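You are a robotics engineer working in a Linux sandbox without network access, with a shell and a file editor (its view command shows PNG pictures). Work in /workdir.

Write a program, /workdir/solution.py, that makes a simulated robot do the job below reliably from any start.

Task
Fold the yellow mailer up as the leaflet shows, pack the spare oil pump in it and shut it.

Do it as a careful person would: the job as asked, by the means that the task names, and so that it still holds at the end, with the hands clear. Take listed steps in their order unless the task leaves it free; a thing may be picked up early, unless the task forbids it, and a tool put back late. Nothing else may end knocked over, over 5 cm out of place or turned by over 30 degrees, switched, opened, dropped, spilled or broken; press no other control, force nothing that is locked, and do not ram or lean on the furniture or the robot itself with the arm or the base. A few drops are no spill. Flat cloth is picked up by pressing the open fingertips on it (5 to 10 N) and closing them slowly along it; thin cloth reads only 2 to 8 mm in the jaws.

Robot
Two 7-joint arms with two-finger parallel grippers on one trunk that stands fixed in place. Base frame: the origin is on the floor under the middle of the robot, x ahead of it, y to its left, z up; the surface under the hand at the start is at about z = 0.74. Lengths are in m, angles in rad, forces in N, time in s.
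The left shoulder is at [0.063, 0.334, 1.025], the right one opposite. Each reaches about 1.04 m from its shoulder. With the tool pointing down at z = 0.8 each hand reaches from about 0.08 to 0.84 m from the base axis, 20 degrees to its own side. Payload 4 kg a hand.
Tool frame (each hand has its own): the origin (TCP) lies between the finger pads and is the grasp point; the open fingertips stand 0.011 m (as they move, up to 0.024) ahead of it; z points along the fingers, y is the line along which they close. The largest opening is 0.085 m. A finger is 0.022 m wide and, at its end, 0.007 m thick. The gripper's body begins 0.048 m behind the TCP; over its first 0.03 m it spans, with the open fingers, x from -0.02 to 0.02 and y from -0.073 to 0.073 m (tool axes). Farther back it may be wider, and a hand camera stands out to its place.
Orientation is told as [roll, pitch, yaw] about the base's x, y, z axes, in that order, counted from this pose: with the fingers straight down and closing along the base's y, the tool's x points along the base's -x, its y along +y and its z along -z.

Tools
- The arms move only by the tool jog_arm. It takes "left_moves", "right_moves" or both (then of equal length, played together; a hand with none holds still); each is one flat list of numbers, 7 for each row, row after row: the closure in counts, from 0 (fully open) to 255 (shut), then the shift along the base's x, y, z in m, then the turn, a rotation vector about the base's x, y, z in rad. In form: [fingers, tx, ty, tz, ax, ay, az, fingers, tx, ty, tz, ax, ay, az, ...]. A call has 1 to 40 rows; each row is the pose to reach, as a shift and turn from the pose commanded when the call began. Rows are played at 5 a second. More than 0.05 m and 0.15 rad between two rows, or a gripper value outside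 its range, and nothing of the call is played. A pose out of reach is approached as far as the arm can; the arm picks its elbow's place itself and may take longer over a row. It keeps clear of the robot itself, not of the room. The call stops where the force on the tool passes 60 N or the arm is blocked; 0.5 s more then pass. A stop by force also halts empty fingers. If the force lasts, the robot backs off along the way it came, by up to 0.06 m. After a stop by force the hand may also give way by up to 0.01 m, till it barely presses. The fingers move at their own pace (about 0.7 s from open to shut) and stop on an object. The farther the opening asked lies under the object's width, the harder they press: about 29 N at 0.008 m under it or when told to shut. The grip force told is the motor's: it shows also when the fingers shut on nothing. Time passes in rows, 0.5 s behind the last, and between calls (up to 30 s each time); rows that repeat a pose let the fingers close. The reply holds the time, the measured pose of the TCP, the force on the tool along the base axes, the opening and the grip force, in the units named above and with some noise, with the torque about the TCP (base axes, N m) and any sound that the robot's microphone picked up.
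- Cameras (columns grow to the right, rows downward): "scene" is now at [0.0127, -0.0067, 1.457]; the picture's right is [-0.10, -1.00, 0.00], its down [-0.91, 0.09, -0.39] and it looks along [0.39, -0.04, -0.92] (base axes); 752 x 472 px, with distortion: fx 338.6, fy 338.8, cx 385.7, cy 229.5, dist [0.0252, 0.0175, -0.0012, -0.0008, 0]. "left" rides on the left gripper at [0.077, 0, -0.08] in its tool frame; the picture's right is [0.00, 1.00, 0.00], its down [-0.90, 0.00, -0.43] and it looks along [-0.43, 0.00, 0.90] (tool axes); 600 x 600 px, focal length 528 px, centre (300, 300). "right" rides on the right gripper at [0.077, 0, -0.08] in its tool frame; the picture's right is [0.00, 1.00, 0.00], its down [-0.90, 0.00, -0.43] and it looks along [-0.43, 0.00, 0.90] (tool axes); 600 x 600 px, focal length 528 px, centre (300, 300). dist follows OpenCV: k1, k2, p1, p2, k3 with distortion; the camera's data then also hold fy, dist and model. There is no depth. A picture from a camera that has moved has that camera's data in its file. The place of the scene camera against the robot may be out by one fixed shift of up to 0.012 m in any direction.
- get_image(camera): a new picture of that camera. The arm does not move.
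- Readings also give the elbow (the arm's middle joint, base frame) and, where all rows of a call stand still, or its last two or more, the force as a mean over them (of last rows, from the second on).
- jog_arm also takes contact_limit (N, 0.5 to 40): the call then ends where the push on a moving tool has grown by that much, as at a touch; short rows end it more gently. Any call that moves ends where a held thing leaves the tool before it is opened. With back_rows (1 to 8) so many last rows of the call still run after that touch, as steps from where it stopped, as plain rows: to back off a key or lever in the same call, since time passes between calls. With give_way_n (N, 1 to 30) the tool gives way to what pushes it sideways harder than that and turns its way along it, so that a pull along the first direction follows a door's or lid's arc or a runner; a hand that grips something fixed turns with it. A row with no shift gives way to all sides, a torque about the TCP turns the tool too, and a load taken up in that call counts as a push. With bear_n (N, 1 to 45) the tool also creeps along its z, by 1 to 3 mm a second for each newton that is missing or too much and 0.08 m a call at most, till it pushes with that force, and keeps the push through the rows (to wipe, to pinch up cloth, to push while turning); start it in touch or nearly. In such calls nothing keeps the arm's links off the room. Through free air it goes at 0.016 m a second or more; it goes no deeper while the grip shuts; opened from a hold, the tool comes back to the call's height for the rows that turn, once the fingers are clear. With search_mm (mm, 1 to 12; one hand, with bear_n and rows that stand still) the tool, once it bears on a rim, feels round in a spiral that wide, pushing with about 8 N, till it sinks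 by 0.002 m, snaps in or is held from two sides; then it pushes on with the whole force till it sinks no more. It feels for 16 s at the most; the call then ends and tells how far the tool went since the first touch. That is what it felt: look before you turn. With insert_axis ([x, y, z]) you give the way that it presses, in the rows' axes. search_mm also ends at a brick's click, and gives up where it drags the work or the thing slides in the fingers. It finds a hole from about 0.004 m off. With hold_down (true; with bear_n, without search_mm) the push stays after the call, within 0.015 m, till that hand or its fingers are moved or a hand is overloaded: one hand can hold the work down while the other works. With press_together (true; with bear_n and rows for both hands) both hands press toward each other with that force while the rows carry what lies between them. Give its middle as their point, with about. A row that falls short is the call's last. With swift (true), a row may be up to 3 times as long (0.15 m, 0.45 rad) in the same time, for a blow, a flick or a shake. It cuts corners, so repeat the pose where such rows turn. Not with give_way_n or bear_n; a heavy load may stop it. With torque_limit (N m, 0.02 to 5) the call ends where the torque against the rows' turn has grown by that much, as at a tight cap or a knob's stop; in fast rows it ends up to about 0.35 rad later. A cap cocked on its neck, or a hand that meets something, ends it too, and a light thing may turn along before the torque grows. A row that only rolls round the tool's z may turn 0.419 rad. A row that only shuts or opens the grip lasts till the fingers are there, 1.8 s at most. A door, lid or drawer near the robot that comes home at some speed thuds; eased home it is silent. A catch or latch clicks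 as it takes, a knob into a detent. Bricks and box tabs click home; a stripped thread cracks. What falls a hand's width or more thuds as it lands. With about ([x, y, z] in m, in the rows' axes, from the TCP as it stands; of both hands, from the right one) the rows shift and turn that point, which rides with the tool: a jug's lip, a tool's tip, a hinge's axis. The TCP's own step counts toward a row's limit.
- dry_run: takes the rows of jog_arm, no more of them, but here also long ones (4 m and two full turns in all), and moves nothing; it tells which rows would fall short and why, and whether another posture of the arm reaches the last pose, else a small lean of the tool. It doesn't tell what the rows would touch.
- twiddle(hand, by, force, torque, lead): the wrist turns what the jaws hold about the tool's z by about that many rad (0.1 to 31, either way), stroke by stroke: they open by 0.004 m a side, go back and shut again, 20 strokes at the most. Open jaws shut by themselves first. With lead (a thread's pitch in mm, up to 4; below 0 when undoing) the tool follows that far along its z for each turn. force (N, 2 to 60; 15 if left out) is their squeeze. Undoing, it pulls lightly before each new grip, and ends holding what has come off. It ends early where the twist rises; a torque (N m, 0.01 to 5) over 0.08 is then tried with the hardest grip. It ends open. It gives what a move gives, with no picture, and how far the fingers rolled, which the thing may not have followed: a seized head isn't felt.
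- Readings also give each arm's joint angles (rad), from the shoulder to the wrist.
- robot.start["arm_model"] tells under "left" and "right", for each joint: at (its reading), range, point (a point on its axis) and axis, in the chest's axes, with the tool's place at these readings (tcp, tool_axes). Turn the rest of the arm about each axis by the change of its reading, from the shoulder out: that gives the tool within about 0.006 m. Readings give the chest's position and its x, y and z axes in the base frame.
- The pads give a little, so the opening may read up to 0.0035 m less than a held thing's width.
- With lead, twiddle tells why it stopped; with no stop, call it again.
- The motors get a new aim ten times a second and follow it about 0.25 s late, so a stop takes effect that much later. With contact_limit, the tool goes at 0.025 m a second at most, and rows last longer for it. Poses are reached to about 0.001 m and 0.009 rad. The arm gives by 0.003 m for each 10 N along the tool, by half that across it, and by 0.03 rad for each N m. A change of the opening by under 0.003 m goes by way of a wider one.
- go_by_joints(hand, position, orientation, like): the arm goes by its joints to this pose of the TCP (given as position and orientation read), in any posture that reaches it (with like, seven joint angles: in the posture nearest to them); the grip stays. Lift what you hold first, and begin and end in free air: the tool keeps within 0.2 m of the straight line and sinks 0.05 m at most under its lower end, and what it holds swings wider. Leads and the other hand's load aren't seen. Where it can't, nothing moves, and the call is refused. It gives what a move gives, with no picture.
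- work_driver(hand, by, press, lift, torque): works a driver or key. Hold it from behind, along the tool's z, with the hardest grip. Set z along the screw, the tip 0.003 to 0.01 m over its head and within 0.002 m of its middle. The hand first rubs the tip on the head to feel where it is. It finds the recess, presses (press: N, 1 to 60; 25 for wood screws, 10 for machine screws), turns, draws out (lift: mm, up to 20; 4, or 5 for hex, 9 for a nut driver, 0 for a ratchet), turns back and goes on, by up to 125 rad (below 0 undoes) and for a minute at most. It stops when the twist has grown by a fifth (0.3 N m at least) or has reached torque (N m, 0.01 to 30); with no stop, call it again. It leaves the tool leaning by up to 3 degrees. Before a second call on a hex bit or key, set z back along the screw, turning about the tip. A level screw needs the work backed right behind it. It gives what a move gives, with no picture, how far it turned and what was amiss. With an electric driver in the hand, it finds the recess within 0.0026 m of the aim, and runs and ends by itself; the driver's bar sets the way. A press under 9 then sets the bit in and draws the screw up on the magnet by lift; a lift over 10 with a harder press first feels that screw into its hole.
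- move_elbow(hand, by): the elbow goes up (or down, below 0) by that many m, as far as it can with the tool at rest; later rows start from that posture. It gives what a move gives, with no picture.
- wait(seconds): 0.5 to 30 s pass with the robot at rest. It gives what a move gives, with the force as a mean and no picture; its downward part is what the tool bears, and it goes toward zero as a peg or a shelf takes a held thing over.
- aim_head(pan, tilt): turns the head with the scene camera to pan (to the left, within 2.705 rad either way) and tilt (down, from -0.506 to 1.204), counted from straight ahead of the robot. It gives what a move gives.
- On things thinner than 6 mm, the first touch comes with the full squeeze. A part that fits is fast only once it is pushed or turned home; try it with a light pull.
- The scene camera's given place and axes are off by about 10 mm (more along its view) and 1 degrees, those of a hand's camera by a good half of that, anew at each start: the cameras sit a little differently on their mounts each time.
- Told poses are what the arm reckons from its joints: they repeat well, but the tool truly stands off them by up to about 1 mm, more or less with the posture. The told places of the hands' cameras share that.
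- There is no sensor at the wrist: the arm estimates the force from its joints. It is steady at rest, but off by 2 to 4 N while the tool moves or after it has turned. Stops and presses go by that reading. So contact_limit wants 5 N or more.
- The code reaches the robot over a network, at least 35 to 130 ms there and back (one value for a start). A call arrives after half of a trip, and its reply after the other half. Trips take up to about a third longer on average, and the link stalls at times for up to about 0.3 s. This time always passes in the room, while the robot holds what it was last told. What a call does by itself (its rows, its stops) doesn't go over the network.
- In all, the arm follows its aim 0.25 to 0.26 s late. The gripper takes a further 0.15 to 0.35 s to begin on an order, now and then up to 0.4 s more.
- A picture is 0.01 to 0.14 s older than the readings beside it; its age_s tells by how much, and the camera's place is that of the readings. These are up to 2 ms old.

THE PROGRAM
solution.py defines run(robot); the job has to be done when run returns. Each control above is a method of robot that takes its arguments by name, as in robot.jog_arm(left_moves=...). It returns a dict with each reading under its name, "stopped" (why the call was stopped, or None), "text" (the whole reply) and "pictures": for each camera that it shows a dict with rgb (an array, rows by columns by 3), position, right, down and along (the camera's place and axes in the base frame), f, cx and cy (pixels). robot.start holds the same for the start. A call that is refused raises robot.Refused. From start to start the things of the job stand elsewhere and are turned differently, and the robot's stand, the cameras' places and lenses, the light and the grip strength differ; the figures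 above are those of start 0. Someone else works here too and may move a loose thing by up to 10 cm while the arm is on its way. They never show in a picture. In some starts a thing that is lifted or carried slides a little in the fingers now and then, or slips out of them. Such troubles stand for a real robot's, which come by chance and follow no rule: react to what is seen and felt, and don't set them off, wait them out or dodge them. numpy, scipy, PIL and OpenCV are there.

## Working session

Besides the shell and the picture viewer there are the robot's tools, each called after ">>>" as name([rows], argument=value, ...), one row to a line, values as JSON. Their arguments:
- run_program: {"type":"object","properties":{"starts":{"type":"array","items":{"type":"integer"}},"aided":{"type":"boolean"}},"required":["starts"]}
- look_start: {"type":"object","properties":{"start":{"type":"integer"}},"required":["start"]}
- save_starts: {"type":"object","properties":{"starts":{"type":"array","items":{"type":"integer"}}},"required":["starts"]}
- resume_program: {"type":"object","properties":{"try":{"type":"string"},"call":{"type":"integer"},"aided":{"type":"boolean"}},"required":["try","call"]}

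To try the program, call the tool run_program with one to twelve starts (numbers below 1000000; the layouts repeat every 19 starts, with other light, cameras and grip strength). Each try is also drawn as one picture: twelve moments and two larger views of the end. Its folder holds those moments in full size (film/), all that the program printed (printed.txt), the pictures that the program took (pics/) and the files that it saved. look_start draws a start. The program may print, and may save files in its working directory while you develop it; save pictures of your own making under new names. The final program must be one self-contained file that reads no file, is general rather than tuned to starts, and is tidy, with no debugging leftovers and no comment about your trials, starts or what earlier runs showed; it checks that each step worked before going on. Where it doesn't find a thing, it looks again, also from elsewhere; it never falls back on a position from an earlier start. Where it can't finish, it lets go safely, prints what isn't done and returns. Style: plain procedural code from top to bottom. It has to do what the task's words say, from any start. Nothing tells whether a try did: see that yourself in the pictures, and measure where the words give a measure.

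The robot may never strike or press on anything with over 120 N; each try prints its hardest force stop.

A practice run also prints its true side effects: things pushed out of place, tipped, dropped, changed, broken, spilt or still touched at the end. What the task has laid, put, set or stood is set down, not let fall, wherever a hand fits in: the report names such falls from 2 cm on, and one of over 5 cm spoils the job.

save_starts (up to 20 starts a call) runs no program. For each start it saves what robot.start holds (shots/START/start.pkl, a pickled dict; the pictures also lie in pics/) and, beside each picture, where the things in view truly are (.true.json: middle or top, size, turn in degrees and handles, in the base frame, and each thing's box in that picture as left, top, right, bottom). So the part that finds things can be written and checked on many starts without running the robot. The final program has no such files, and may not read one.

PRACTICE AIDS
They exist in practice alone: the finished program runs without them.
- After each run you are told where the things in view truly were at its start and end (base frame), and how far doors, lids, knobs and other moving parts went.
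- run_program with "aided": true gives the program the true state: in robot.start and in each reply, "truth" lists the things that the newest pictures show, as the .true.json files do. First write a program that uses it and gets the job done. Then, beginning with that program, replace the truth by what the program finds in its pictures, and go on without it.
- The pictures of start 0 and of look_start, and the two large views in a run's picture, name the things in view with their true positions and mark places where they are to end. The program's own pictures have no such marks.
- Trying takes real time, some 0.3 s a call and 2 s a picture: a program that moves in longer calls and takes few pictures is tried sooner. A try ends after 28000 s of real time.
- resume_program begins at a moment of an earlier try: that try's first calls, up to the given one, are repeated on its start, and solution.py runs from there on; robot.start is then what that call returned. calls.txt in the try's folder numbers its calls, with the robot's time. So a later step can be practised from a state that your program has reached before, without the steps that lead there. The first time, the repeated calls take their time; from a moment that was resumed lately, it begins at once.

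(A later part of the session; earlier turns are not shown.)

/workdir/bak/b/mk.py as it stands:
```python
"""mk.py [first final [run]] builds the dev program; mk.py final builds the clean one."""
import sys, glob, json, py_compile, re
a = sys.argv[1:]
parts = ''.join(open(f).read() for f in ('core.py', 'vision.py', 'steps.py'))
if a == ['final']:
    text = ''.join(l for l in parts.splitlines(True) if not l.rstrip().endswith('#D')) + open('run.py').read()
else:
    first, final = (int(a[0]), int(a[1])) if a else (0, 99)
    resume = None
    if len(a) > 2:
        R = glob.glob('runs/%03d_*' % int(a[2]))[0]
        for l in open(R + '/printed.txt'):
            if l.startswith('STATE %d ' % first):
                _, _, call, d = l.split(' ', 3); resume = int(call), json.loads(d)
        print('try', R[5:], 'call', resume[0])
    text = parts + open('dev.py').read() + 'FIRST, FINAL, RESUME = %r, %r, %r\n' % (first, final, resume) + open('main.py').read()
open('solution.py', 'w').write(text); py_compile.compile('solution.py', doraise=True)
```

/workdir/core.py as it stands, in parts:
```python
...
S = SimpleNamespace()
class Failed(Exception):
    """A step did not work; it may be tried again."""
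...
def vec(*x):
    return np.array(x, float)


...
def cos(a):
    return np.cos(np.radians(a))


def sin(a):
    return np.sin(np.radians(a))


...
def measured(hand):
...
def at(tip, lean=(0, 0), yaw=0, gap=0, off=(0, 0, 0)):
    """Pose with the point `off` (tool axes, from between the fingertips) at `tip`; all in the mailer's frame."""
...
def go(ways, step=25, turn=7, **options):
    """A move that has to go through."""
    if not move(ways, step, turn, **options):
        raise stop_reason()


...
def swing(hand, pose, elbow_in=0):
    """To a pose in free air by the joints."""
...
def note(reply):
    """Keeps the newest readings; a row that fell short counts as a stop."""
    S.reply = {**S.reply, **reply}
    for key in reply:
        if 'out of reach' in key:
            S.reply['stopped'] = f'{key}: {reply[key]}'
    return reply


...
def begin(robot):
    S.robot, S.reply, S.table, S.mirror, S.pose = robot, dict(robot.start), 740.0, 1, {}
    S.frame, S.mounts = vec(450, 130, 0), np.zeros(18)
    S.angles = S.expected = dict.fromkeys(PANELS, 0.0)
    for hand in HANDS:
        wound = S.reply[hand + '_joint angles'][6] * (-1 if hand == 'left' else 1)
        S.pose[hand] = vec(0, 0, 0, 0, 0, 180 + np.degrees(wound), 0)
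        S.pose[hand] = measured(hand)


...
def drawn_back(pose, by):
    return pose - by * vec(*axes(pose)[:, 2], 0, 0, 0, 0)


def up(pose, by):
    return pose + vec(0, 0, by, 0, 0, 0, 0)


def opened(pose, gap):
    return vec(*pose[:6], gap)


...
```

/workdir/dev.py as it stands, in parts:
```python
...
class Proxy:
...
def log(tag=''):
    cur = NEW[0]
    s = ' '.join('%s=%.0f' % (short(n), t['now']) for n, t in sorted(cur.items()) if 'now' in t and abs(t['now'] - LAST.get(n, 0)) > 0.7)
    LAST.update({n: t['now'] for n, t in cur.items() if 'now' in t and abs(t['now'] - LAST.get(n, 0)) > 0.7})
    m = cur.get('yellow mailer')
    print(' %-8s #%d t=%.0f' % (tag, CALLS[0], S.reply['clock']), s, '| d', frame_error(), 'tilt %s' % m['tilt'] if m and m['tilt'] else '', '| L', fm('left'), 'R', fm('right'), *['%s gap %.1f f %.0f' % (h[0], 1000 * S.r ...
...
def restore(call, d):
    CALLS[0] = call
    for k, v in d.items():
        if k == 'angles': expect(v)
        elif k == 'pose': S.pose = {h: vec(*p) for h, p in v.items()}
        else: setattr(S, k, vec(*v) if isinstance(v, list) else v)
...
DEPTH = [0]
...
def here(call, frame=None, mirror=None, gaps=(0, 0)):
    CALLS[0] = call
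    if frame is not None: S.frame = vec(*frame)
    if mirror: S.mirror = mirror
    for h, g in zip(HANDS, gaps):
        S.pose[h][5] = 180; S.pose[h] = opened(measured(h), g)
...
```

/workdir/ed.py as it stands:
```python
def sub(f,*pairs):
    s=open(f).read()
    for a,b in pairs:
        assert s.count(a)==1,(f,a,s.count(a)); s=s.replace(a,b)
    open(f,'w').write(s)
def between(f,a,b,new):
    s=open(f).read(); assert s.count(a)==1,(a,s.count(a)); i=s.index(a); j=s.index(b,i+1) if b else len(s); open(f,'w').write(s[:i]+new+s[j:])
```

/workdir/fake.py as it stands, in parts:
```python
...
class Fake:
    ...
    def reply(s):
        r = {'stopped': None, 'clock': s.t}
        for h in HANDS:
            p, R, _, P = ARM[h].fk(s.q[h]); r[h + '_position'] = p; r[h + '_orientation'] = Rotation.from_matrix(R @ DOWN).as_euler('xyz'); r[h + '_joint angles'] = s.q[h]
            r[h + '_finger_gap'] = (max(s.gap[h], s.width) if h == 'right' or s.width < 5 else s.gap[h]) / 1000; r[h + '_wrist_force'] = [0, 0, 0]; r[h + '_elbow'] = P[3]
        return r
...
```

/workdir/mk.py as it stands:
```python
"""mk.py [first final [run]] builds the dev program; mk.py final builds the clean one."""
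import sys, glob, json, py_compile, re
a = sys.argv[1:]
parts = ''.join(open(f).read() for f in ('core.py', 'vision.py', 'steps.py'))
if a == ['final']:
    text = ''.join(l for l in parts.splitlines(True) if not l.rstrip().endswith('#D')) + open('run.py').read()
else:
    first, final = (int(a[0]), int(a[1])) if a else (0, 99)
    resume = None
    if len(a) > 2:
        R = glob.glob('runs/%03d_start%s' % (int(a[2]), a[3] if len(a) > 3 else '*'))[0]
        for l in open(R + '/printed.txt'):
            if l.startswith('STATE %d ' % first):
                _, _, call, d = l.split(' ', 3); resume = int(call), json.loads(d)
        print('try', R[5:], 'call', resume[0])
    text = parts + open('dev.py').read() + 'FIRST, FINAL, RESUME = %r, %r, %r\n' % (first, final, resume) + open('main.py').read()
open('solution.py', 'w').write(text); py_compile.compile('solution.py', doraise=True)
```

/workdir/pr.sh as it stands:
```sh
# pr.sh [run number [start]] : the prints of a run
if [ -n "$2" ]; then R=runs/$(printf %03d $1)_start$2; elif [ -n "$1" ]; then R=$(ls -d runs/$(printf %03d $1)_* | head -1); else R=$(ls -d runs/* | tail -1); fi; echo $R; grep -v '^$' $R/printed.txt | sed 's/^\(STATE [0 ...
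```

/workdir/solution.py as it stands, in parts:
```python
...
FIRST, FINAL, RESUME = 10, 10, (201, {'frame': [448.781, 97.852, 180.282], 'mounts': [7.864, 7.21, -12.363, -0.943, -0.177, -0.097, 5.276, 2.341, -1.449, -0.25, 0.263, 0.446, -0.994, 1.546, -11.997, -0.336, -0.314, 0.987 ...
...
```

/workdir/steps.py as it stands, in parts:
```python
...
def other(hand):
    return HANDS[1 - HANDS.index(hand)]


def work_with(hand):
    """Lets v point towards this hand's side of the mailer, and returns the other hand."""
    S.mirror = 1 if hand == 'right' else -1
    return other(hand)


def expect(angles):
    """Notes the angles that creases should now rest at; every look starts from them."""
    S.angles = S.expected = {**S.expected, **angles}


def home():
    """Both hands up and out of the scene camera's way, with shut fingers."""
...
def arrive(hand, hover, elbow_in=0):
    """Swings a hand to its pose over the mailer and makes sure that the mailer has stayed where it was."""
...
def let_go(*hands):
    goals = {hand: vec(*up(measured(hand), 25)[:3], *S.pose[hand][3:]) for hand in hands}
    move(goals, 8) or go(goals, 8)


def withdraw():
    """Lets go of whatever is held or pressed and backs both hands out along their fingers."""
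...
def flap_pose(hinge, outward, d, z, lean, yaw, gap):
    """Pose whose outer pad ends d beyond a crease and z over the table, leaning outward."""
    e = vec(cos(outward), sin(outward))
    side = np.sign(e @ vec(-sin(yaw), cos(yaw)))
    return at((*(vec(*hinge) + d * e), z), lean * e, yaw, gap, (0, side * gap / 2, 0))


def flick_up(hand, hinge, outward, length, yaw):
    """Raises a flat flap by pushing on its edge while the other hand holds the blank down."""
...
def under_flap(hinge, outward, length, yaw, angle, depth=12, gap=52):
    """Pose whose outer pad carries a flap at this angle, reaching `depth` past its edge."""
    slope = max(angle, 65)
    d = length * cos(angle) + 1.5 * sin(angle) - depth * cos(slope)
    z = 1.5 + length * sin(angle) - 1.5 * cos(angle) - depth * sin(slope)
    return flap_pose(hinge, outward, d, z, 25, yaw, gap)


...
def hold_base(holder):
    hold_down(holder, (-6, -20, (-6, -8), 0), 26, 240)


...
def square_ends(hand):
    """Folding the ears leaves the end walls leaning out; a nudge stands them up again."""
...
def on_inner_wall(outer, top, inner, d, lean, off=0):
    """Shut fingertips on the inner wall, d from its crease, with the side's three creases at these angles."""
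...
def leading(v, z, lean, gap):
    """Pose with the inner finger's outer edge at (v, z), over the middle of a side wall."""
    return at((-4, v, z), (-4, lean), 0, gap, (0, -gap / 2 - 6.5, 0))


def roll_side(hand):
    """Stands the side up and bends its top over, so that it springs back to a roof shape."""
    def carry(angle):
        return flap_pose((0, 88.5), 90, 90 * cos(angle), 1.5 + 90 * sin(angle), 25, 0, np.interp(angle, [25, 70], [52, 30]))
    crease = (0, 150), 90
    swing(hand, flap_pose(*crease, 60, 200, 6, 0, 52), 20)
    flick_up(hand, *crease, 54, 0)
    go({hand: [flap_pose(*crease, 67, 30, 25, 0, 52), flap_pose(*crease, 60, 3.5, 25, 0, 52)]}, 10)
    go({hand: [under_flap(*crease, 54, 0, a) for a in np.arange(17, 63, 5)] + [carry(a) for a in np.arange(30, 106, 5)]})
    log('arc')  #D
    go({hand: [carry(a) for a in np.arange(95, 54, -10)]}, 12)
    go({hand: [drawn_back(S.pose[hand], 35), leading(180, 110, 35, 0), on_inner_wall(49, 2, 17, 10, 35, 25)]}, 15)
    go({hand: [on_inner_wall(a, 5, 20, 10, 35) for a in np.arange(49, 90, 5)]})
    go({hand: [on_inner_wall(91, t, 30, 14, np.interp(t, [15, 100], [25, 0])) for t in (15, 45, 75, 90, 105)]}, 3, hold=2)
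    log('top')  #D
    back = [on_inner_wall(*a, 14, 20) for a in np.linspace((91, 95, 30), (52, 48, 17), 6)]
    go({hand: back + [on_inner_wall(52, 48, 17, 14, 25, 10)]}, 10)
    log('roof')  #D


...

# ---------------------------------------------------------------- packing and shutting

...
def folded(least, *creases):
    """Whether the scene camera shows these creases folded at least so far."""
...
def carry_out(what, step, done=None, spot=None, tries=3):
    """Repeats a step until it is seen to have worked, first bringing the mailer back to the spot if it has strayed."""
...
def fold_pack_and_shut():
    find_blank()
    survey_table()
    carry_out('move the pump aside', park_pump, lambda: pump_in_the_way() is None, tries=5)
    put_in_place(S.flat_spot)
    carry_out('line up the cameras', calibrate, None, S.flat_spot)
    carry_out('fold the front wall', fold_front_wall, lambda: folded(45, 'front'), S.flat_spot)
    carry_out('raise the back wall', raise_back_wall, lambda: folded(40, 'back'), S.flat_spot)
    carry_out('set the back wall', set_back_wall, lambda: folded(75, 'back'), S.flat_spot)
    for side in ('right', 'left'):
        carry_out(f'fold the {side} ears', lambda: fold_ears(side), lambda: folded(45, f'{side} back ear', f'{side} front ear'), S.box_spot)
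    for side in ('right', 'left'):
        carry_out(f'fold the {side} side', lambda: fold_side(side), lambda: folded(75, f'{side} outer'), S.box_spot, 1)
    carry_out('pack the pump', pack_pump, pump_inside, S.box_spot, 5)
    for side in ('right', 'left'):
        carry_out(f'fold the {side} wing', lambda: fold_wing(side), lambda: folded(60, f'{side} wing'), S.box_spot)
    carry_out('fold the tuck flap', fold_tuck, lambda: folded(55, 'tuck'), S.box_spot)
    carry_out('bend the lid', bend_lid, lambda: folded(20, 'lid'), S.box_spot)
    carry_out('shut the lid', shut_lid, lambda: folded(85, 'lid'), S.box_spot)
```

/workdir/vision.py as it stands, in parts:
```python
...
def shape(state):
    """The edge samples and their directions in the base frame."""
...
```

>>> resume_program(try="060_start24", call=238, aided=true)

```text
start 24: the program ran to its end; ended at 626 s after 24 calls; force stops 0; side effects: none; picture: runs/063_start24/film.png
truly, at the start (base frame, m): yellow mailer middle [0.438, 0.119, 0.741], turned -78.0 degrees; spare oil pump middle [0.431, -0.166, 0.757], turned -113.0 degrees; yellow mailer inside top [0.442, 0.12, 0.743], turned -78.0 degrees; yellow mailer left back ear middle [0.495, 0.244, 0.741], turned to 0.0 degrees (shut 90.0, open 0.0); yellow mailer left outer wall middle [0.413, 0.232, 0.741], turned to -0.0 degrees (shut 90.0, open 0.0); yellow mailer left wall top middle [0.407, 0.263, 0.741], turned to 0.0 degrees (shut 90.0, open 0.0); yellow mailer left lid wing middle [0.581, 0.25, 0.741], turned to 0.0 degrees (shut 90.0, open 0.0); yellow mailer back wall middle [0.52, 0.137, 0.741], turned to -0.0 degrees (shut 90.0, open 0.0); yellow mailer left inner wall middle [0.4, 0.292, 0.741], turned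 to 0.0 degrees (shut 90.0, open 0.0); yellow mailer lid middle [0.601, 0.155, 0.741], turned to -0.0 degrees (shut 90.0, open 0.0); yellow mailer right inner wall middle [0.476, -0.054, 0.741], turned to 0.0 degrees (shut 90.0, open 0.0); yellow mailer left front ear middle [0.334, 0.209, 0.741], turned to -0.0 degrees (shut 90.0, open 0.0); yellow mailer right wall top middle [0.469, -0.024, 0.741], turned to 0.0 degrees (shut 90.0, open 0.0); yellow mailer front wall middle [0.356, 0.101, 0.741], turned to 0.0 degrees (shut 90.0, open 0.0); yellow mailer tuck flap middle [0.678, 0.172, 0.741], turned to -0.0 degrees (shut 90.0, open 0.0); yellow mailer right outer wall middle [0.463, 0.006, 0.741], turned to -0.0 degrees (shut 90.0, open 0.0)
truly, at the end (base frame, m): yellow mailer middle [0.45, 0.104, 0.741], turned 91.0 degrees; spare oil pump middle [0.449, -0.22, 0.757], turned -179.0 degrees; yellow mailer inside top [0.446, 0.104, 0.743], turned 91.0 degrees; yellow mailer left lid wing middle [0.389, 0.006, 0.853], turned to 0.3 degrees (shut 90.0, open 0.0); yellow mailer left wall top middle [0.45, 0.019, 0.797], turned to 82.5 degrees (shut 90.0, open 0.0); yellow mailer left inner wall middle [0.45, 0.022, 0.77], turned to 96.7 degrees (shut 90.0, open 0.0); yellow mailer left outer wall middle [0.451, 0.015, 0.769], turned to 89.5 degrees (shut 90.0, open 0.0); yellow mailer left front ear middle [0.484, 0.019, 0.769], turned to 89.5 degrees (shut 90.0, open 0.0); yellow mailer lid middle [0.388, 0.103, 0.851], turned to 0.4 degrees (shut 90.0, open 0.0); yellow mailer tuck flap middle [0.39, 0.103, 0.929], turned to 14.4 degrees (shut 90.0, open 0.0); yellow mailer front wall middle [0.508, 0.104, 0.769], turned to 87.1 degrees (shut 90.0, open 0.0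); yellow mailer back wall middle [0.392, 0.103, 0.769], turned to 87.0 degrees (shut 90.0, open 0.0); yellow mailer right lid wing middle [0.387, 0.2, 0.853], turned to 0.4 degrees (shut 90.0, open 0.0); yellow mailer right back ear middle [0.416, 0.19, 0.769], turned to 86.9 degrees (shut 90.0, open 0.0); yellow mailer right outer wall middle [0.449, 0.22, 0.742], turned to 0.1 degrees (shut 90.0, open 0.0); yellow mailer right wall top middle [0.448, 0.251, 0.742], turned to -0.4 degrees (shut 90.0, open 0.0)
truly, parts that move: yellow mailer left back ear turns from 90 (shut) to 0 (open) degrees: 0 at the start, 0 to 0 on the way, 0 at the end; yellow mailer left outer wall turns from 90 (shut) to 0 (open) degrees: -0 at the start, -0 to 90.5 on the way, 89.5 at the end; yellow mailer left wall top turns from 90 (shut) to 0 (open) degrees: 0 at the start, 0 to 98 on the way, 82.5 at the end; yellow mailer left lid wing turns from 90 (shut) to 0 (open) degrees: 0 at the start, 0 to 0.3 on the way, 0.3 at the end; yellow mailer back wall turns from 90 (shut) to 0 (open) degrees: -0 at the start, -0 to 87.6 on the way, 87 at the end; yellow mailer left inner wall turns from 90 (shut) to 0 (open) degrees: 0 at the start, 0 to 109.3 on the way, 96.7 at the end; yellow mailer lid turns from 90 (shut) to 0 (open) degrees: -0 at the start, -0 to 1.4 on the way, 0.4 at the end; yellow mailer right inner wall turns from 90 (shut) to 0 (open) degrees: 0 at the start, 0 to 0.4 on the way, 0.4 at the end
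```

```bash
cd /workdir; W=200 sh pr.sh
```

```text
runs/063_start24
 pinched #239 89.9 70.8 109.3 89.5 nan z 1 1 1 1 fw/bw 87.1 87.0 tip [-4.2, 84.9, 8.2] gap 9.2 f 12 [-1, -1, 1]
 loose #241 89.7 73.8 105.1 89.5 nan z 1 1 1 1 fw/bw 87.1 87.0 tip [-4.4, 84.0, 8.2] gap 13.5 f 0 [-2, -2, 0]
 high #243 89.7 73.8 105.1 89.5 nan z 1 1 1 1 fw/bw 87.1 87.0 tip [-3.7, 83.7, 28.0] gap 13.5 f 0 [-3, -1, 0]
 again #245 89.8 74.4 105.8 89.5 nan z 2 2 2 2 fw/bw 87.1 87.0 tip [-3.6, 84.6, 27.9] gap 9.6 f 6 [-2, -1, 0]
 TEXT #246 [('heard', 'click, click')]
 z 22 #247 89.9 80.6 99.8 89.5 nan z 1 2 1 1 fw/bw 87.1 87.0 tip [-3.8, 84.4, 26.7] gap 9.6 f 22 [0, 0, 8]
 z 16 #249 90.0 80.6 99.8 89.6 nan z 1 2 1 1 fw/bw 87.1 87.0 tip [-3.9, 84.7, 26.7] gap 9.6 f 22 [3, 3, 20]
 z 10 #251 90.1 80.6 99.8 89.7 nan z 1 2 1 2 fw/bw 87.1 87.0 tip [-4.1, 84.5, 26.3] gap 9.6 f 23 [6, 5, 29]
 z 4 #253 89.6 82.4 98.1 89.5 nan z 1 2 1 1 fw/bw 87.1 87.0 tip [-5.4, 84.3, 12.5] gap 9.2 f 9 [-1, 0, 13]
 z -2 #255 89.6 82.6 97.9 89.5 nan z 1 2 2 2 fw/bw 87.1 87.0 tip [-5.7, 84.4, 6.7] gap 9.2 f 10 [0, -1, 13]
 out #258 89.5 82.4 96.8 89.5 nan z 1 1 1 1 fw/bw 87.1 87.0 tip [-3.3, 90.1, 90.3] gap 70.3 f 0 [0, -1, 0]
 seat 58.1 #260 t=624 bw=87 fw=87 lfe=90 liw=97 low=90 lwt=82 rbe=87 tf=14 | d [-0.2, -5.0, 0.6] | L [2, 4, -6] R [5, 3, 24]
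 seat #262 89.5 82.5 96.7 89.5 nan z 1 1 1 1 fw/bw 87.1 87.0 tip [-2.6, 87.2, 110.7] gap 0.0 f 30 [-1, -1, -2]
```

```bash
cd /workdir; python3 - <<'E'
from ed import *
between('steps.py', "def roll_side(hand):", "# ---------------------------------------------------------------- packing and shutting", '''def raise_side(hand):
    """Stands the whole side up; it springs back about halfway."""
    def carry(angle):
        return flap_pose((0, 88.5), 90, 90 * cos(angle), 1.5 + 90 * sin(angle), 25, 0, np.interp(angle, [25, 70], [52, 30]))
    crease = (0, 150), 90
    swing(hand, flap_pose(*crease, 60, 200, 6, 0, 52), 20)
    flick_up(hand, *crease, 54, 0)
    go({hand: [flap_pose(*crease, 67, 30, 25, 0, 52), flap_pose(*crease, 60, 3.5, 25, 0, 52)]}, 10)
    go({hand: [under_flap(*crease, 54, 0, a) for a in np.arange(17, 63, 5)] + [carry(a) for a in np.arange(30, 106, 5)]})
    log('arc')  #D
    go({hand: [carry(a) for a in np.arange(95, 54, -10)]}, 12)
    go({hand: drawn_back(S.pose[hand], 35)}, 15)
    expect({f'{hand} outer': 50, f'{hand} top': 2, f'{hand} inner': 17})


def bend_top(hand):
    """Bends the top of the raised side over, so that it springs back to a roof shape."""
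    go({hand: [leading(180, 110, 35, 0), on_inner_wall(49, 2, 17, 10, 35, 25)]}, 15)
    go({hand: [on_inner_wall(a, 5, 20, 10, 35) for a in np.arange(49, 90, 5)]})
    go({hand: [on_inner_wall(91, t, 30, 14, np.interp(t, [15, 100], [25, 0])) for t in (15, 45, 75, 90, 105)]}, 3, hold=2)
    log('top')  #D
    back = [on_inner_wall(*a, 14, 20) for a in np.linspace((91, 95, 30), (52, 48, 17), 6)]
    go({hand: back + [on_inner_wall(52, 48, 17, 14, 25, 10)]}, 10)
    log('roof')  #D
    expect({f'{hand} top': 42})


def pinch_side(hand):
    """Gathers the roof between the jaws, which swings the inner wall down until its tabs are over their slots."""
    holder = other(hand)
    gather = (125, 90, 25, 60), (100, 85, 25, 60), (80, 80, 25, 60), (60, 70, 25, 60), (44, 58, 25, 60), (43, 55, 25, 46)
    for p in gather:
        go({hand: leading(*p)}, 6)
    log('gather')  #D
    let_go(holder)
    go({holder: up(S.pose[holder], 200) + vec(0, 60 * S.mirror, 0, 0, 0, 0, 0)}, 40)
    go({hand: [leading(42, 42, 17, 44), leading(45, 27, 8, 39)]}, 4, 4, hold=1)
    expect({f'{hand} top': 52, f'{hand} inner': 64})
    for _ in range(3):
        go({hand: [leading(52, 14, 0, 31), leading(56, 8, 0, 27)]}, 4, 4, hold=1)
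        log('low')  #D
        go({hand: [leading(83 - gap, 8, 0, gap) for gap in (23, 19, 15, 11, 7)] + [leading(79, 8, 0, 0)]}, hold=3)
        log('pinched')  #D
        if measured(hand)[6] < 11:
            return
    raise Failed('the inner wall does not swing down')


def seat_side(hand):
    """Draws the inner wall down between the pads until its tabs click, then presses the ridge home."""
    def over(v, z, gap=0):
        return at((-4, v, z), (-4, 0), 0, gap)
    go({hand: up(S.pose[hand], -12)}, 4, hold=2)
    log('pressed')  #D
    for _ in range(4):
        if S.clicks:
            break
        go({hand: opened(up(S.pose[hand], 12), 13)}, hold=2)
        go({hand: over(85.5, 28, 13)}, 5)
        go({hand: over(85.5, 28, 7)}, hold=3)
        log('again')  #D
        go({hand: over(85.5, 12, 7)}, 3, hold=2)
        log('pressed')  #D
    go({hand: opened(up(S.pose[hand], 12), 70)}, hold=3)
    go({hand: up(S.pose[hand], 80)})
    if not S.clicks:
        raise Failed('the tabs do not click into their slots')
    expect({f'{hand} outer': 89.5, f'{hand} top': 93, f'{hand} inner': 87, 'front': 86.5, 'back': 86.5})
    go({hand: over(82.5, 85)}, hold=3)
    go({hand: [over(82.5, 62), over(82.5, 45)]}, 5, hold=3)
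    log('seat')  #D
    go({hand: over(82.5, 110)})


def fold_side(hand):
    holder = work_with(hand)
    S.clicks = 0
    hold_base(holder)
    if S.expected['front'] < 86:
        square_ends(hand)
    if S.expected[f'{hand} outer'] < 30:
        raise_side(hand)
    else:
        arrive(hand, leading(180, 200, 35, 0), 20)
    if S.expected[f'{hand} top'] < 30:
        bend_top(hand)
    pinch_side(hand)
    seat_side(hand)


''')
sub('steps.py', ("lambda: folded(75, f'{side} outer'), S.box_spot, 1)", "lambda: folded(75, f'{side} outer') and S.clicks, S.box_spot)"))
sub('core.py', ('''    """Keeps the newest readings; a row that fell short counts as a stop."""
    S.reply = {**S.reply, **reply}
''', '''    """Keeps the newest readings and counts the clicks heard; a row that fell short counts as a stop."""
    S.reply = {**S.reply, **reply}
    S.clicks += str(reply.get('heard')).count('click')
'''), ("    S.frame, S.mounts = vec(450, 130, 0), np.zeros(18)\n", "    S.frame, S.mounts, S.clicks = vec(450, 130, 0), np.zeros(18), 0\n"))
E
cat > main.py <<'E'
def run(robot):
    begin(Proxy(robot)); restore(*RESUME); CALLS[0] = 289
    expect({'right outer': 50, 'right top': 52, 'right inner': 64})
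    FIRST_ = True; DEPTH[0] = 1
    side = 'right'
    try:
        print(folded(75, 'right outer'))
        carry_out(f'fold the {side} side', lambda: fold_side(side), lambda: folded(75, f'{side} outer') and S.clicks, S.box_spot)
    except Exception as e: print(repr(e))
    print('\n' * 3000)
E
python3 mk.py 12 12 60 24
```

```text
try 060_start24 call 289
```

>>> resume_program(try="060_start24", call=289, aided=true)

```text
start 24: the program ran to its end; ended at 949 s after 137 calls; force stops 0; side effects: none; picture: runs/064_start24/film.png
truly, at the start (base frame, m): yellow mailer middle [0.438, 0.119, 0.741], turned -78.0 degrees; spare oil pump middle [0.431, -0.166, 0.757], turned -113.0 degrees; yellow mailer inside top [0.442, 0.12, 0.743], turned -78.0 degrees; yellow mailer left back ear middle [0.495, 0.244, 0.741], turned to 0.0 degrees (shut 90.0, open 0.0); yellow mailer left outer wall middle [0.413, 0.232, 0.741], turned to -0.0 degrees (shut 90.0, open 0.0); yellow mailer left wall top middle [0.407, 0.263, 0.741], turned to 0.0 degrees (shut 90.0, open 0.0); yellow mailer left lid wing middle [0.581, 0.25, 0.741], turned to 0.0 degrees (shut 90.0, open 0.0); yellow mailer back wall middle [0.52, 0.137, 0.741], turned to -0.0 degrees (shut 90.0, open 0.0); yellow mailer left inner wall middle [0.4, 0.292, 0.741], turned to 0.0 degrees (shut 90.0, open 0.0); yellow mailer lid middle [0.601, 0.155, 0.741], turned to -0.0 degrees (shut 90.0, open 0.0); yellow mailer right inner wall middle [0.476, -0.054, 0.741], turned to 0.0 degrees (shut 90.0, open 0.0); yellow mailer left front ear middle [0.334, 0.209, 0.741], turned to -0.0 degrees (shut 90.0, open 0.0); yellow mailer right wall top middle [0.469, -0.024, 0.741], turned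 to 0.0 degrees (shut 90.0, open 0.0); yellow mailer front wall middle [0.356, 0.101, 0.741], turned to 0.0 degrees (shut 90.0, open 0.0); yellow mailer tuck flap middle [0.678, 0.172, 0.741], turned to -0.0 degrees (shut 90.0, open 0.0); yellow mailer right outer wall middle [0.463, 0.006, 0.741], turned to -0.0 degrees (shut 90.0, open 0.0)
truly, at the end (base frame, m): yellow mailer middle [0.437, 0.101, 0.741], turned 92.0 degrees; spare oil pump middle [0.449, -0.22, 0.757], turned -179.0 degrees; yellow mailer inside top [0.433, 0.101, 0.743], turned 92.0 degrees; yellow mailer right lid wing middle [0.372, 0.196, 0.852], turned to 0.3 degrees (shut 90.0, open 0.0); yellow mailer left lid wing middle [0.378, 0.002, 0.852], turned to 0.3 degrees (shut 90.0, open 0.0); yellow mailer tuck flap middle [0.377, 0.099, 0.929], turned to 14.2 degrees (shut 90.0, open 0.0); yellow mailer right wall top middle [0.435, 0.186, 0.796], turned to 92.6 degrees (shut 90.0, open 0.0); yellow mailer left wall top middle [0.44, 0.016, 0.797], turned to 84.8 degrees (shut 90.0, open 0.0); yellow mailer right outer wall middle [0.435, 0.19, 0.769], turned to 89.5 degrees (shut 90.0, open 0.0); yellow mailer right front ear middle [0.468, 0.187, 0.769], turned to 89.5 degrees (shut 90.0, open 0.0); yellow mailer right inner wall middle [0.435, 0.182, 0.769], turned to 86.6 degrees (shut 90.0, open 0.0); yellow mailer left outer wall middle [0.44, 0.012, 0.769], turned to 89.5 degrees (shut 90.0, open 0.0); yellow mailer lid middle [0.375, 0.099, 0.851], turned to 0.1 degrees (shut 90.0, open 0.0); yellow mailer left inner wall middle [0.44, 0.02, 0.77], turned to 94.5 degrees (shut 90.0, open 0.0); yellow mailer left front ear middle [0.473, 0.017, 0.769], turned to 89.5 degrees (shut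 90.0, open 0.0); yellow mailer back wall middle [0.379, 0.099, 0.769], turned to 86.9 degrees (shut 90.0, open 0.0)
truly, parts that move: yellow mailer left back ear turns from 90 (shut) to 0 (open) degrees: 0 at the start, 0 to 0 on the way, 0 at the end; yellow mailer left outer wall turns from 90 (shut) to 0 (open) degrees: -0 at the start, -0 to 90.5 on the way, 89.5 at the end; yellow mailer left wall top turns from 90 (shut) to 0 (open) degrees: 0 at the start, 0 to 93.8 on the way, 84.8 at the end; yellow mailer left lid wing turns from 90 (shut) to 0 (open) degrees: 0 at the start, 0 to 0.3 on the way, 0.3 at the end; yellow mailer back wall turns from 90 (shut) to 0 (open) degrees: -0 at the start, -0 to 87 on the way, 86.9 at the end; yellow mailer left inner wall turns from 90 (shut) to 0 (open) degrees: 0 at the start, 0 to 109.3 on the way, 94.5 at the end; yellow mailer lid turns from 90 (shut) to 0 (open) degrees: -0 at the start, -0 to 0.9 on the way, 0.1 at the end; yellow mailer right inner wall turns from 90 (shut) to 0 (open) degrees: 0 at the start, 0 to 108.1 on the way, 86.6 at the end
```

```bash
cd /workdir; W=200 sh pr.sh
```

```text
runs/064_start24
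 fit #290 s q=0.78 [453.6 100.8 180.9] err [1.6, -0.5, -0.1]
folds {'right outer': 90}
True
== fold the right side #290 t=711
 fit #293 sl q=0.98 [452.8 100.8 180.8] err [0.5, -0.4, -0.0]
 fit #298 sr q=0.98 [453.7 102.3 181.1] err [1.6, 1.0, -0.3]
 gather #304 t=736 bw=87 fw=87 lfe=90 liw=87 low=90 lwt=92 rbe=90 rfe=90 riw=86 row=90 rwt=93 | d [0.9, 1.3, -0.4] | L [7, 1, 18] R [0, 1, -1]
 low #308 t=743 tf=14 | d [1.4, -2.5, 0.0] | L [3, 2, -6] R [0, -1, -1]
 pinched #309 t=745 liw=88 | d [2.0, 1.0, 0.0] | L [4, 4, -5] R [-1, -1, 0] r gap 9.2 f 38
 pressed #310 t=747 | d [0.5, 0.3, 0.2] | L [3, 3, -4] R [4, 4, 19] r gap 9.2 f 38
 again #313 t=752 liw=90 lwt=91 | d [0.7, 0.3, 0.2] | L [2, 3, -4] R [-2, -1, -1] r gap 9.6 f 10
 pressed #314 t=754 | d [0.5, -0.4, -0.1] | L [2, 3, -5] R [1, 1, 14] r gap 9.6 f 11
 again #317 t=758 liw=91 lwt=90 | d [1.0, 0.6, 0.2] | L [2, 3, -5] R [-1, 1, -1] r gap 9.6 f 8
 pressed #318 t=760 | d [0.5, -0.7, 0.2] | L [1, 3, -4] R [0, 0, 13] r gap 9.6 f 9
 again #321 t=764 liw=92 lwt=88 | d [3.0, 1.0, 0.0] | L [0, 3, -4] R [-1, 0, -1] r gap 9.6 f 8
 pressed #322 t=766 | d [2.5, 0.0, 0.2] | L [1, 2, -5] R [1, 0, 12] r gap 9.6 f 10
 again #325 t=770 liw=93 lwt=87 | d [5.0, 0.5, 0.2] | L [1, 3, -6] R [-1, 0, 0] r gap 9.6 f 8
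 pressed #326 t=772 | d [4.5, -1.5, 0.2] | L [2, 2, -6] R [-2, -2, 13] r gap 9.6 f 9
fold the right side: the tabs do not click into their slots
 end #334 t=787 lwt=86 | d [6.5, 1.5, -0.1] | L [2, 3, -6] R [-2, 0, -1]
 fit #335 s q=0.98 [448.9 100.4 181.3] err [1.6, -0.4, -0.3]
folds {'right outer': 90}
== fold the right side #335 t=787
 fit #338 sl q=0.98 [448.3 100.1 181.2] err [1.0, -0.9, -0.2]
 fit #343 sr q=0.98 [449.1 101.9 181.6] err [1.5, 1.0, -0.6]
 gather #349 t=812 | d [1.0, 1.7, -0.4] | L [9, -1, 19] R [-1, 0, 0]
 low #353 t=820 | d [1.8, -1.9, 0.2] | L [2, 2, -5] R [-1, -1, 0]
 pinched #354 t=828 liw=94 | d [1.4, 0.6, 0.0] | L [3, 2, -6] R [0, -1, -2] r gap 9.2 f 10
 pressed #355 t=830 | d [0.9, 0.1, -0.2] | L [2, 2, -6] R [0, 1, 16] r gap 9.2 f 38
 again #358 t=834 liw=95 lwt=85 | d [2.4, 0.5, 0.0] | L [2, 3, -6] R [-1, 0, -2] r gap 9.6 f 10
 pressed #359 t=836 lwt=86 | d [1.8, -1.2, 0.2] | L [2, 4, -6] R [0, -1, 14] r gap 9.6 f 10
 again #362 t=840 lwt=85 | d [4.4, -0.0, 0.3] | L [2, 4, -6] R [0, 0, -2] r gap 9.6 f 9
 pressed #363 t=842 liw=94 lwt=86 | d [3.8, -1.2, 0.3] | L [3, 4, -7] R [0, 0, 13] r gap 9.6 f 10
 again #366 t=846 liw=95 lwt=85 | d [5.9, 0.5, 0.3] | L [2, 3, -6] R [-1, -1, 0] r gap 9.6 f 8
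 pressed #367 t=848 | d [5.3, -0.5, 0.2] | L [2, 3, -6] R [2, 0, 12] r gap 9.6 f 9
 again #370 t=852 | d [7.4, 0.9, 0.2] | L [2, 4, -5] R [-2, -2, -2] r gap 9.6 f 8
 pressed #371 t=854 | d [7.3, -1.3, 0.3] | L [3, 4, -6] R [-2, -2, 11] r gap 9.6 f 8
fold the right side: the tabs do not click into their slots
 end #379 t=870 liw=94 | d [8.9, 0.6, -0.2] | L [2, 4, -7] R [-1, -1, -1]
 fit #380 s q=0.98 [442. 100.4 181.6] err [1.7, -0.6, -0.2]
folds {'right outer': 90}
== fold the right side #380 t=870
 fit #383 sl q=0.99 [441.4 100.2 181.5] err [1.2, -0.5, -0.3]
 fit #389 sr q=0.97 [442.3 101.7 181.7] err [1.5, 0.9, -0.5]
 gather #395 t=897 | d [1.2, 1.3, -0.5] | L [9, -2, 24] R [-2, 0, 0]
 low #399 t=905 | d [1.5, -2.1, 0.1] | L [2, 4, -5] R [-2, -2, -2]
 pinched #400 t=907 liw=96 | d [1.5, 0.6, 0.2] | L [3, 4, -6] R [0, -1, 2] r gap 9.2 f 38
 pressed #401 t=909 | d [0.5, 0.6, 0.1] | L [2, 3, -7] R [4, 4, 23] r gap 9.2 f 37
 again #404 t=914 | d [0.5, 0.6, 0.1] | L [4, 2, -5] R [-1, 0, -2] r gap 9.6 f 10
 pressed #405 t=916 | d [0.5, -0.4, 0.2] | L [4, 1, -5] R [1, -1, 14] r gap 9.6 f 10
 again #408 t=920 lwt=84 | d [1.5, 0.4, 0.3] | L [3, 1, -6] R [-1, -2, 0] r gap 9.6 f 7
 pressed #409 t=922 | d [1.0, -1.4, 0.3] | L [4, 2, -6] R [-2, -1, 9] r gap 9.6 f 8
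 again #412 t=926 | d [3.0, 0.6, 0.0] | L [4, 2, -6] R [-1, -1, -1] r gap 9.6 f 10
 pressed #413 t=928 lwt=85 | d [2.5, -0.4, 0.3] | L [4, 2, -6] R [-1, 0, 13] r gap 9.6 f 10
 again #416 t=932 | d [4.5, 0.5, 0.0] | L [3, 2, -5] R [-2, 0, -1] r gap 9.6 f 8
 pressed #417 t=934 | d [4.5, -1.5, 0.3] | L [2, 3, -6] R [-1, -1, 10] r gap 9.6 f 9
fold the right side: the tabs do not click into their slots
 end #425 t=949 liw=94 | d [5.0, 0.5, 0.0] | L [4, 2, -6] R [-1, -1, -2]
 fit #426 s q=0.97 [438.7 100.7 181.9] err [1.5, -0.4, -0.1]
folds {'right outer': 90}
Hopeless('could not fold the right side')
```

```bash
cd /workdir; python3 - <<'E'
from ed import *
sub('steps.py', ("    holder = work_with(hand)\n    S.clicks = 0\n", "    holder = work_with(hand)\n"),
 ("        carry_out(f'fold the {side} side'", "        S.clicks = 0\n        carry_out(f'fold the {side} side'"))
E
cat > main.py <<'E'
def run(robot):
    begin(Proxy(robot)); restore(*RESUME); here(233, (449.7, 98.7, 180.2), 1, (0, 46))
    hand, holder = 'right', 'left'
    S.pose[hand] = leading(43, 55, 25, 46); S.pose[holder][2] -= 12
    let_go(holder)
    go({holder: up(S.pose[holder], 200) + vec(0, 60 * S.mirror, 0, 0, 0, 0, 0)}, 40)
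    go({hand: [leading(42, 42, 17, 44), leading(45, 27, 8, 39)]}, 4, 4, hold=1)
    go({hand: [leading(52, 14, 0, 31), leading(56, 8, 0, 27)]}, 4, 4, hold=1)
    go({hand: [leading(83 - gap, 8, 0, gap) for gap in (23, 19, 15)]}, hold=3)
    log('part')
    expect({'right outer': 50, 'right top': 52, 'right inner': 64, 'front': 88, 'back': 88})
    withdraw(); home(); log('out')
    DEPTH[0] = 1
    side = 'right'
    try:
        print(folded(75, 'right outer'))
        carry_out(f'fold the {side} side', lambda: fold_side(side), lambda: folded(75, f'{side} outer') and S.clicks, S.box_spot)
    except Exception as e: print(repr(e))
    print('\n' * 3000)
E
python3 mk.py 10 10 60 24
```

```text
try 060_start24 call 201
```

>>> resume_program(try="060_start24", call=233, aided=true)

```text
start 24: the program ran to its end; ended at 790 s after 103 calls; force stops 0; side effects: none; picture: runs/065_start24/film.png
truly, at the start (base frame, m): yellow mailer middle [0.438, 0.119, 0.741], turned -78.0 degrees; spare oil pump middle [0.431, -0.166, 0.757], turned -113.0 degrees; yellow mailer inside top [0.442, 0.12, 0.743], turned -78.0 degrees; yellow mailer left back ear middle [0.495, 0.244, 0.741], turned to 0.0 degrees (shut 90.0, open 0.0); yellow mailer left outer wall middle [0.413, 0.232, 0.741], turned to -0.0 degrees (shut 90.0, open 0.0); yellow mailer left wall top middle [0.407, 0.263, 0.741], turned to 0.0 degrees (shut 90.0, open 0.0); yellow mailer left lid wing middle [0.581, 0.25, 0.741], turned to 0.0 degrees (shut 90.0, open 0.0); yellow mailer back wall middle [0.52, 0.137, 0.741], turned to -0.0 degrees (shut 90.0, open 0.0); yellow mailer left inner wall middle [0.4, 0.292, 0.741], turned to 0.0 degrees (shut 90.0, open 0.0); yellow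 mailer lid middle [0.601, 0.155, 0.741], turned to -0.0 degrees (shut 90.0, open 0.0); yellow mailer right inner wall middle [0.476, -0.054, 0.741], turned to 0.0 degrees (shut 90.0, open 0.0); yellow mailer left front ear middle [0.334, 0.209, 0.741], turned to -0.0 degrees (shut 90.0, open 0.0); yellow mailer right wall top middle [0.469, -0.024, 0.741], turned to 0.0 degrees (shut 90.0, open 0.0); yellow mailer front wall middle [0.356, 0.101, 0.741], turned to 0.0 degrees (shut 90.0, open 0.0); yellow mailer tuck flap middle [0.678, 0.172, 0.741], turned to -0.0 degrees (shut 90.0, open 0.0); yellow mailer right outer wall middle [0.463, 0.006, 0.741], turned to -0.0 degrees (shut 90.0, open 0.0)
truly, at the end (base frame, m): yellow mailer middle [0.46, 0.136, 0.741], turned 93.0 degrees; spare oil pump middle [0.449, -0.22, 0.757], turned -179.0 degrees; yellow mailer inside top [0.456, 0.136, 0.743], turned 93.0 degrees; yellow mailer right lid wing middle [0.395, 0.23, 0.853], turned to 0.3 degrees (shut 90.0, open 0.0); yellow mailer tuck flap middle [0.404, 0.133, 0.929], turned to 14.3 degrees (shut 90.0, open 0.0); yellow mailer right inner wall middle [0.451, 0.313, 0.743], turned to 0.3 degrees (shut 90.0, open 0.0); yellow mailer left lid wing middle [0.406, 0.036, 0.853], turned to 0.3 degrees (shut 90.0, open 0.0); yellow mailer right wall top middle [0.452, 0.283, 0.742], turned to 0.3 degrees (shut 90.0, open 0.0); yellow mailer right back ear middle [0.423, 0.22, 0.769], turned to 87.0 degrees (shut 90.0, open 0.0); yellow mailer lid middle [0.4, 0.133, 0.851], turned to 0.7 degrees (shut 90.0, open 0.0); yellow mailer right front ear middle [0.488, 0.224, 0.769], turned to 87.1 degrees (shut 90.0, open 0.0); yellow mailer right outer wall middle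 [0.454, 0.252, 0.742], turned to 0.6 degrees (shut 90.0, open 0.0); yellow mailer left wall top middle [0.467, 0.012, 0.788], turned to 20.1 degrees (shut 90.0, open 0.0); yellow mailer left inner wall middle [0.466, 0.033, 0.807], turned to 71.8 degrees (shut 90.0, open 0.0); yellow mailer left outer wall middle [0.466, 0.03, 0.763], turned to 51.4 degrees (shut 90.0, open 0.0); yellow mailer back wall middle [0.403, 0.133, 0.769], turned to 87.7 degrees (shut 90.0, open 0.0)
truly, parts that move: yellow mailer left back ear turns from 90 (shut) to 0 (open) degrees: 0 at the start, 0 to 149.7 on the way, 88.7 at the end; yellow mailer left outer wall turns from 90 (shut) to 0 (open) degrees: -0 at the start, -0 to 90 on the way, 51.4 at the end; yellow mailer left wall top turns from 90 (shut) to 0 (open) degrees: 0 at the start, -6 to 98.1 on the way, 20.1 at the end; yellow mailer left lid wing turns from 90 (shut) to 0 (open) degrees: 0 at the start, 0 to 0.3 on the way, 0.3 at the end; yellow mailer back wall turns from 90 (shut) to 0 (open) degrees: -0 at the start, -0 to 92.5 on the way, 87.7 at the end; yellow mailer left inner wall turns from 90 (shut) to 0 (open) degrees: 0 at the start, 0 to 121.2 on the way, 71.8 at the end; yellow mailer lid turns from 90 (shut) to 0 (open) degrees: -0 at the start, -0 to 1.4 on the way, 0.7 at the end; yellow mailer right inner wall turns from 90 (shut) to 0 (open) degrees: 0 at the start, 0 to 0.4 on the way, 0.3 at the end
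```

```bash
cd /workdir; W=200 sh pr.sh
```

```text
runs/065_start24
 part #238 t=598 bw=87 fw=87 lfe=89 liw=97 low=89 lwt=75 lid=1 rbe=87 tf=14 | d [-0.6, 0.0, -0.4] | L [4, 4, -6] R [0, -2, 1] r gap 16.8 f 8
 out #244 t=610 | d [-0.6, -0.5, -0.4] | L [3, 4, -5] R [-2, -1, 0]
 fit #245 s q=0.80 [451.6 99.2 180.2] err [1.3, -0.0, -0.4]
folds {'right outer': 90}
True
== fold the right side #245 t=610
 fit #248 sl q=0.95 [451.3 99.5 180.2] err [1.0, 0.3, -0.3]
 fit #253 sr q=0.72 [452.1 99.6 180.2] err [1.4, 0.5, -0.4]
 gather #259 t=637 lfe=88 low=67 lwt=21 rfe=87 | d [0.2, -1.4, -0.5] | L [7, 0, 17] R [-1, 9, 0] r gap 51.2 f 19
 DRIFT #262 right [ 0.9 5. 11.6 -0.3 -3.1 -0. 10.2] [457.7 25.8 45.7 4. -8. 180.2 39. ] [1.018, 0.862, 0.675, 1.602, -0.885, 0.972, 0.038]
 low #263 t=645 bw=92 fw=92 lfe=119 liw=113 low=77 lwt=5 | d [-1.1, -7.5, -0.2] | L [4, 2, -6] R [6, -2, 36] r gap 52.1 f 38
 DRIFT #264 right [ 2.8 11.9 20.5 -0.6 -2.5 0.6 52.1] [458. 14.2 32. 4. 0. 180.2 0. ] [1.105, 0.93, 0.768, 1.503, -0.777, 1.059, -0.099]
 pinched #264 t=647 lfe=117 | d [-2.1, -2.5, 0.7] | L [3, 2, -5] R [1, -10, 30] r gap 52.1 f 38
 low #265 t=649 lfe=116 liw=118 lwt=2 | d [-2.1, -2.5, 0.7] | L [3, 3, -6] R [4, 5, 34] r gap 53.1 f 36
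 pinched #266 t=652 lfe=114 liw=120 lwt=-0 | d [-2.6, -0.0, -0.0] | L [3, 3, -6] R [0, -8, 26] r gap 53.1 f 36
 low #267 t=654 lfe=113 liw=120 low=78 | d [-3.3, -1.7, -0.0] | L [4, 3, -5] R [2, 4, 30] r gap 53.1 f 35
 pinched #268 t=656 lfe=110 liw=121 | d [-3.3, -1.0, -0.0] | L [3, 2, -5] R [-3, -11, 24] r gap 52.8 f 35
fold the right side: the inner wall does not swing down
 end #274 t=668 lfe=88 liw=72 low=51 lwt=17 | d [-3.0, -12.1, 0.9] | L [1, 4, -5] R [0, -1, 1]
 fit #275 s q=0.78 [456. 111.5 181.4] err [1.0, -0.2, -0.3]
 fit #275 s q=0.78 [456.1 111.6 181.5] err [1.1, -0.2, -0.4]
folds {'right outer': 50}
== fold the right side #275 t=668
 fit #278 sl q=0.93 [455.7 111.3 181.3] err [1.0, -0.4, -0.3]
 fit #283 sr q=0.98 [456.4 111.8 181.4] err [1.2, 0.4, -0.3]
 gather #289 t=696 bw=87 fw=87 lbe=88 liw=109 low=67 lwt=-5 | d [0.2, -0.4, -0.6] | L [7, -1, 19] R [1, 9, 0] r gap 52.8 f 27
 DRIFT #292 right [ 2. 4.1 7.9 -0.5 -2.6 0.1 13.8] [463.7 38. 45.7 4.2 -7.9 181.4 39. ] [1.044, 0.902, 0.721, 1.553, -0.911, 1.012, 0.047]
 low #293 t=705 bw=90 fw=90 lbe=150 lfe=115 liw=103 low=64 lwt=17 | d [-0.8, -17.0, -0.4] | L [3, 3, -6] R [4, -3, 27] r gap 53.5 f 38
 pinched #294 t=707 lbe=144 lfe=107 low=63 | d [-1.2, -12.2, 0.6] | L [3, 3, -6] R [1, -10, 26] r gap 53.5 f 37
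 low #295 t=709 lfe=107 liw=102 lwt=18 | d [-1.2, -12.2, 0.6] | L [2, 3, -6] R [3, 3, 28] r gap 54.1 f 38
 pinched #296 t=712 bw=89 lbe=138 lfe=100 liw=101 low=62 lwt=19 | d [-1.2, -12.2, 0.6] | L [2, 2, -6] R [0, -10, 26] r gap 54.1 f 38
 low #297 t=714 lbe=139 lfe=101 | d [-1.7, -12.2, 0.6] | L [2, 2, -7] R [3, 3, 28] r gap 54.1 f 37
 pinched #298 t=716 lbe=134 lfe=96 | d [-1.7, -12.2, 0.6] | L [2, 2, -7] R [1, -8, 24] r gap 54.1 f 38
fold the right side: the inner wall does not swing down
 end #304 t=729 lbe=89 liw=72 low=51 lwt=22 | d [-1.6, -12.0, 0.8] | L [2, 3, -7] R [-2, 1, -2]
 fit #305 s q=0.98 [459.3 123.9 182.7] err [1.5, 0.1, -0.5]
 fit #305 s q=0.98 [459.3 124. 182.7] err [1.5, 0.2, -0.5]
folds {'right outer': 50}
== fold the right side #305 t=729
 fit #308 sl q=0.95 [458.3 123.9 182.4] err [0.6, 0.1, -0.4]
 fit #314 sr q=0.97 [459.5 123.9 182.5] err [1.4, 0.5, -0.5]
 gather #320 t=758 bw=88 fw=88 lfe=88 liw=106 low=67 lwt=-6 | d [0.9, 0.9, -0.3] | L [9, -2, 26] R [3, 9, 0] r gap 53.5 f 26
 low #324 t=766 bw=89 fw=89 lbe=137 lfe=113 low=62 lwt=14 | d [-0.0, -17.9, 0.5] | L [2, 2, -6] R [4, -3, 25] r gap 53.5 f 37
 pinched #325 t=768 lbe=129 lfe=106 low=62 | d [-0.4, -14.1, 0.5] | L [2, 2, -6] R [2, -9, 23] r gap 54.1 f 38
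 low #326 t=770 lbe=132 lfe=111 liw=105 low=62 lwt=15 | d [-0.4, -14.1, 0.5] | L [1, 3, -6] R [5, 3, 28] r gap 54.1 f 38
 pinched #327 t=773 lbe=127 lfe=107 | d [-1.0, -11.1, 0.5] | L [1, 2, -6] R [0, -8, 24] r gap 54.1 f 38
 low #328 t=775 lbe=132 lfe=112 liw=103 lwt=17 | d [-1.8, -13.0, 0.5] | L [1, 2, -5] R [3, 4, 26] r gap 54.1 f 37
 pinched #329 t=777 lbe=127 lfe=107 liw=102 lwt=18 | d [-1.8, -12.0, 0.5] | L [1, 2, -5] R [0, -10, 21] r gap 54.1 f 38
fold the right side: the inner wall does not swing down
 end #335 t=790 bw=88 liw=72 low=51 lwt=20 | d [-1.3, -12.1, 0.5] | L [4, 2, -6] R [-2, -1, -1]
 fit #336 s q=0.98 [461.7 136.1 183.6] err [1.5, 0.1, -0.6]
 fit #336 s q=0.98 [461.7 136.2 183.6] err [1.5, 0.1, -0.6]
folds {'right outer': 50}
Hopeless('could not fold the right side')
```

```bash
cd /workdir; python3 - <<'E'
from ed import *
sub('steps.py', ('''    gather = (125, 90, 25, 60), (100, 85, 25, 60), (80, 80, 25, 60), (60, 70, 25, 60), (44, 58, 25, 60), (43, 55, 25, 46)
    for p in gather:
''', '''    roof = (125, 90, 25, 60), (100, 85, 25, 60), (80, 80, 25, 60), (60, 70, 25, 60), (44, 58, 25, 60), (43, 55, 25, 46)
    sprung = (95, 120, 35, 40), (95, 68, 35, 40), (66, 66, 35, 40), (53, 56, 25, 40), (48, 53, 25, 40)
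    log('before')  #D
    for p in roof if S.expected[f'{hand} inner'] < 50 else sprung:
'''))
sub('main.py', ("for gap in (23, 19, 15)]}, hold=3)\n    log('part')", "for gap in (23, 19, 15)]}, hold=3)\n    log('part')\n    go({hand: leading(50, 8, 0, 70)}, hold=3); go({hand: [leading(50, 100, 0, 70), leading(50, 100, 0, 0), leading(45, 50, 0, 0), leading(80, 50, 0, 0), leading(45, 50, 0, 0)]}, 40); log('sprung')"))
E
python3 mk.py 10 10 60 24
```

```text
try 060_start24 call 201
```

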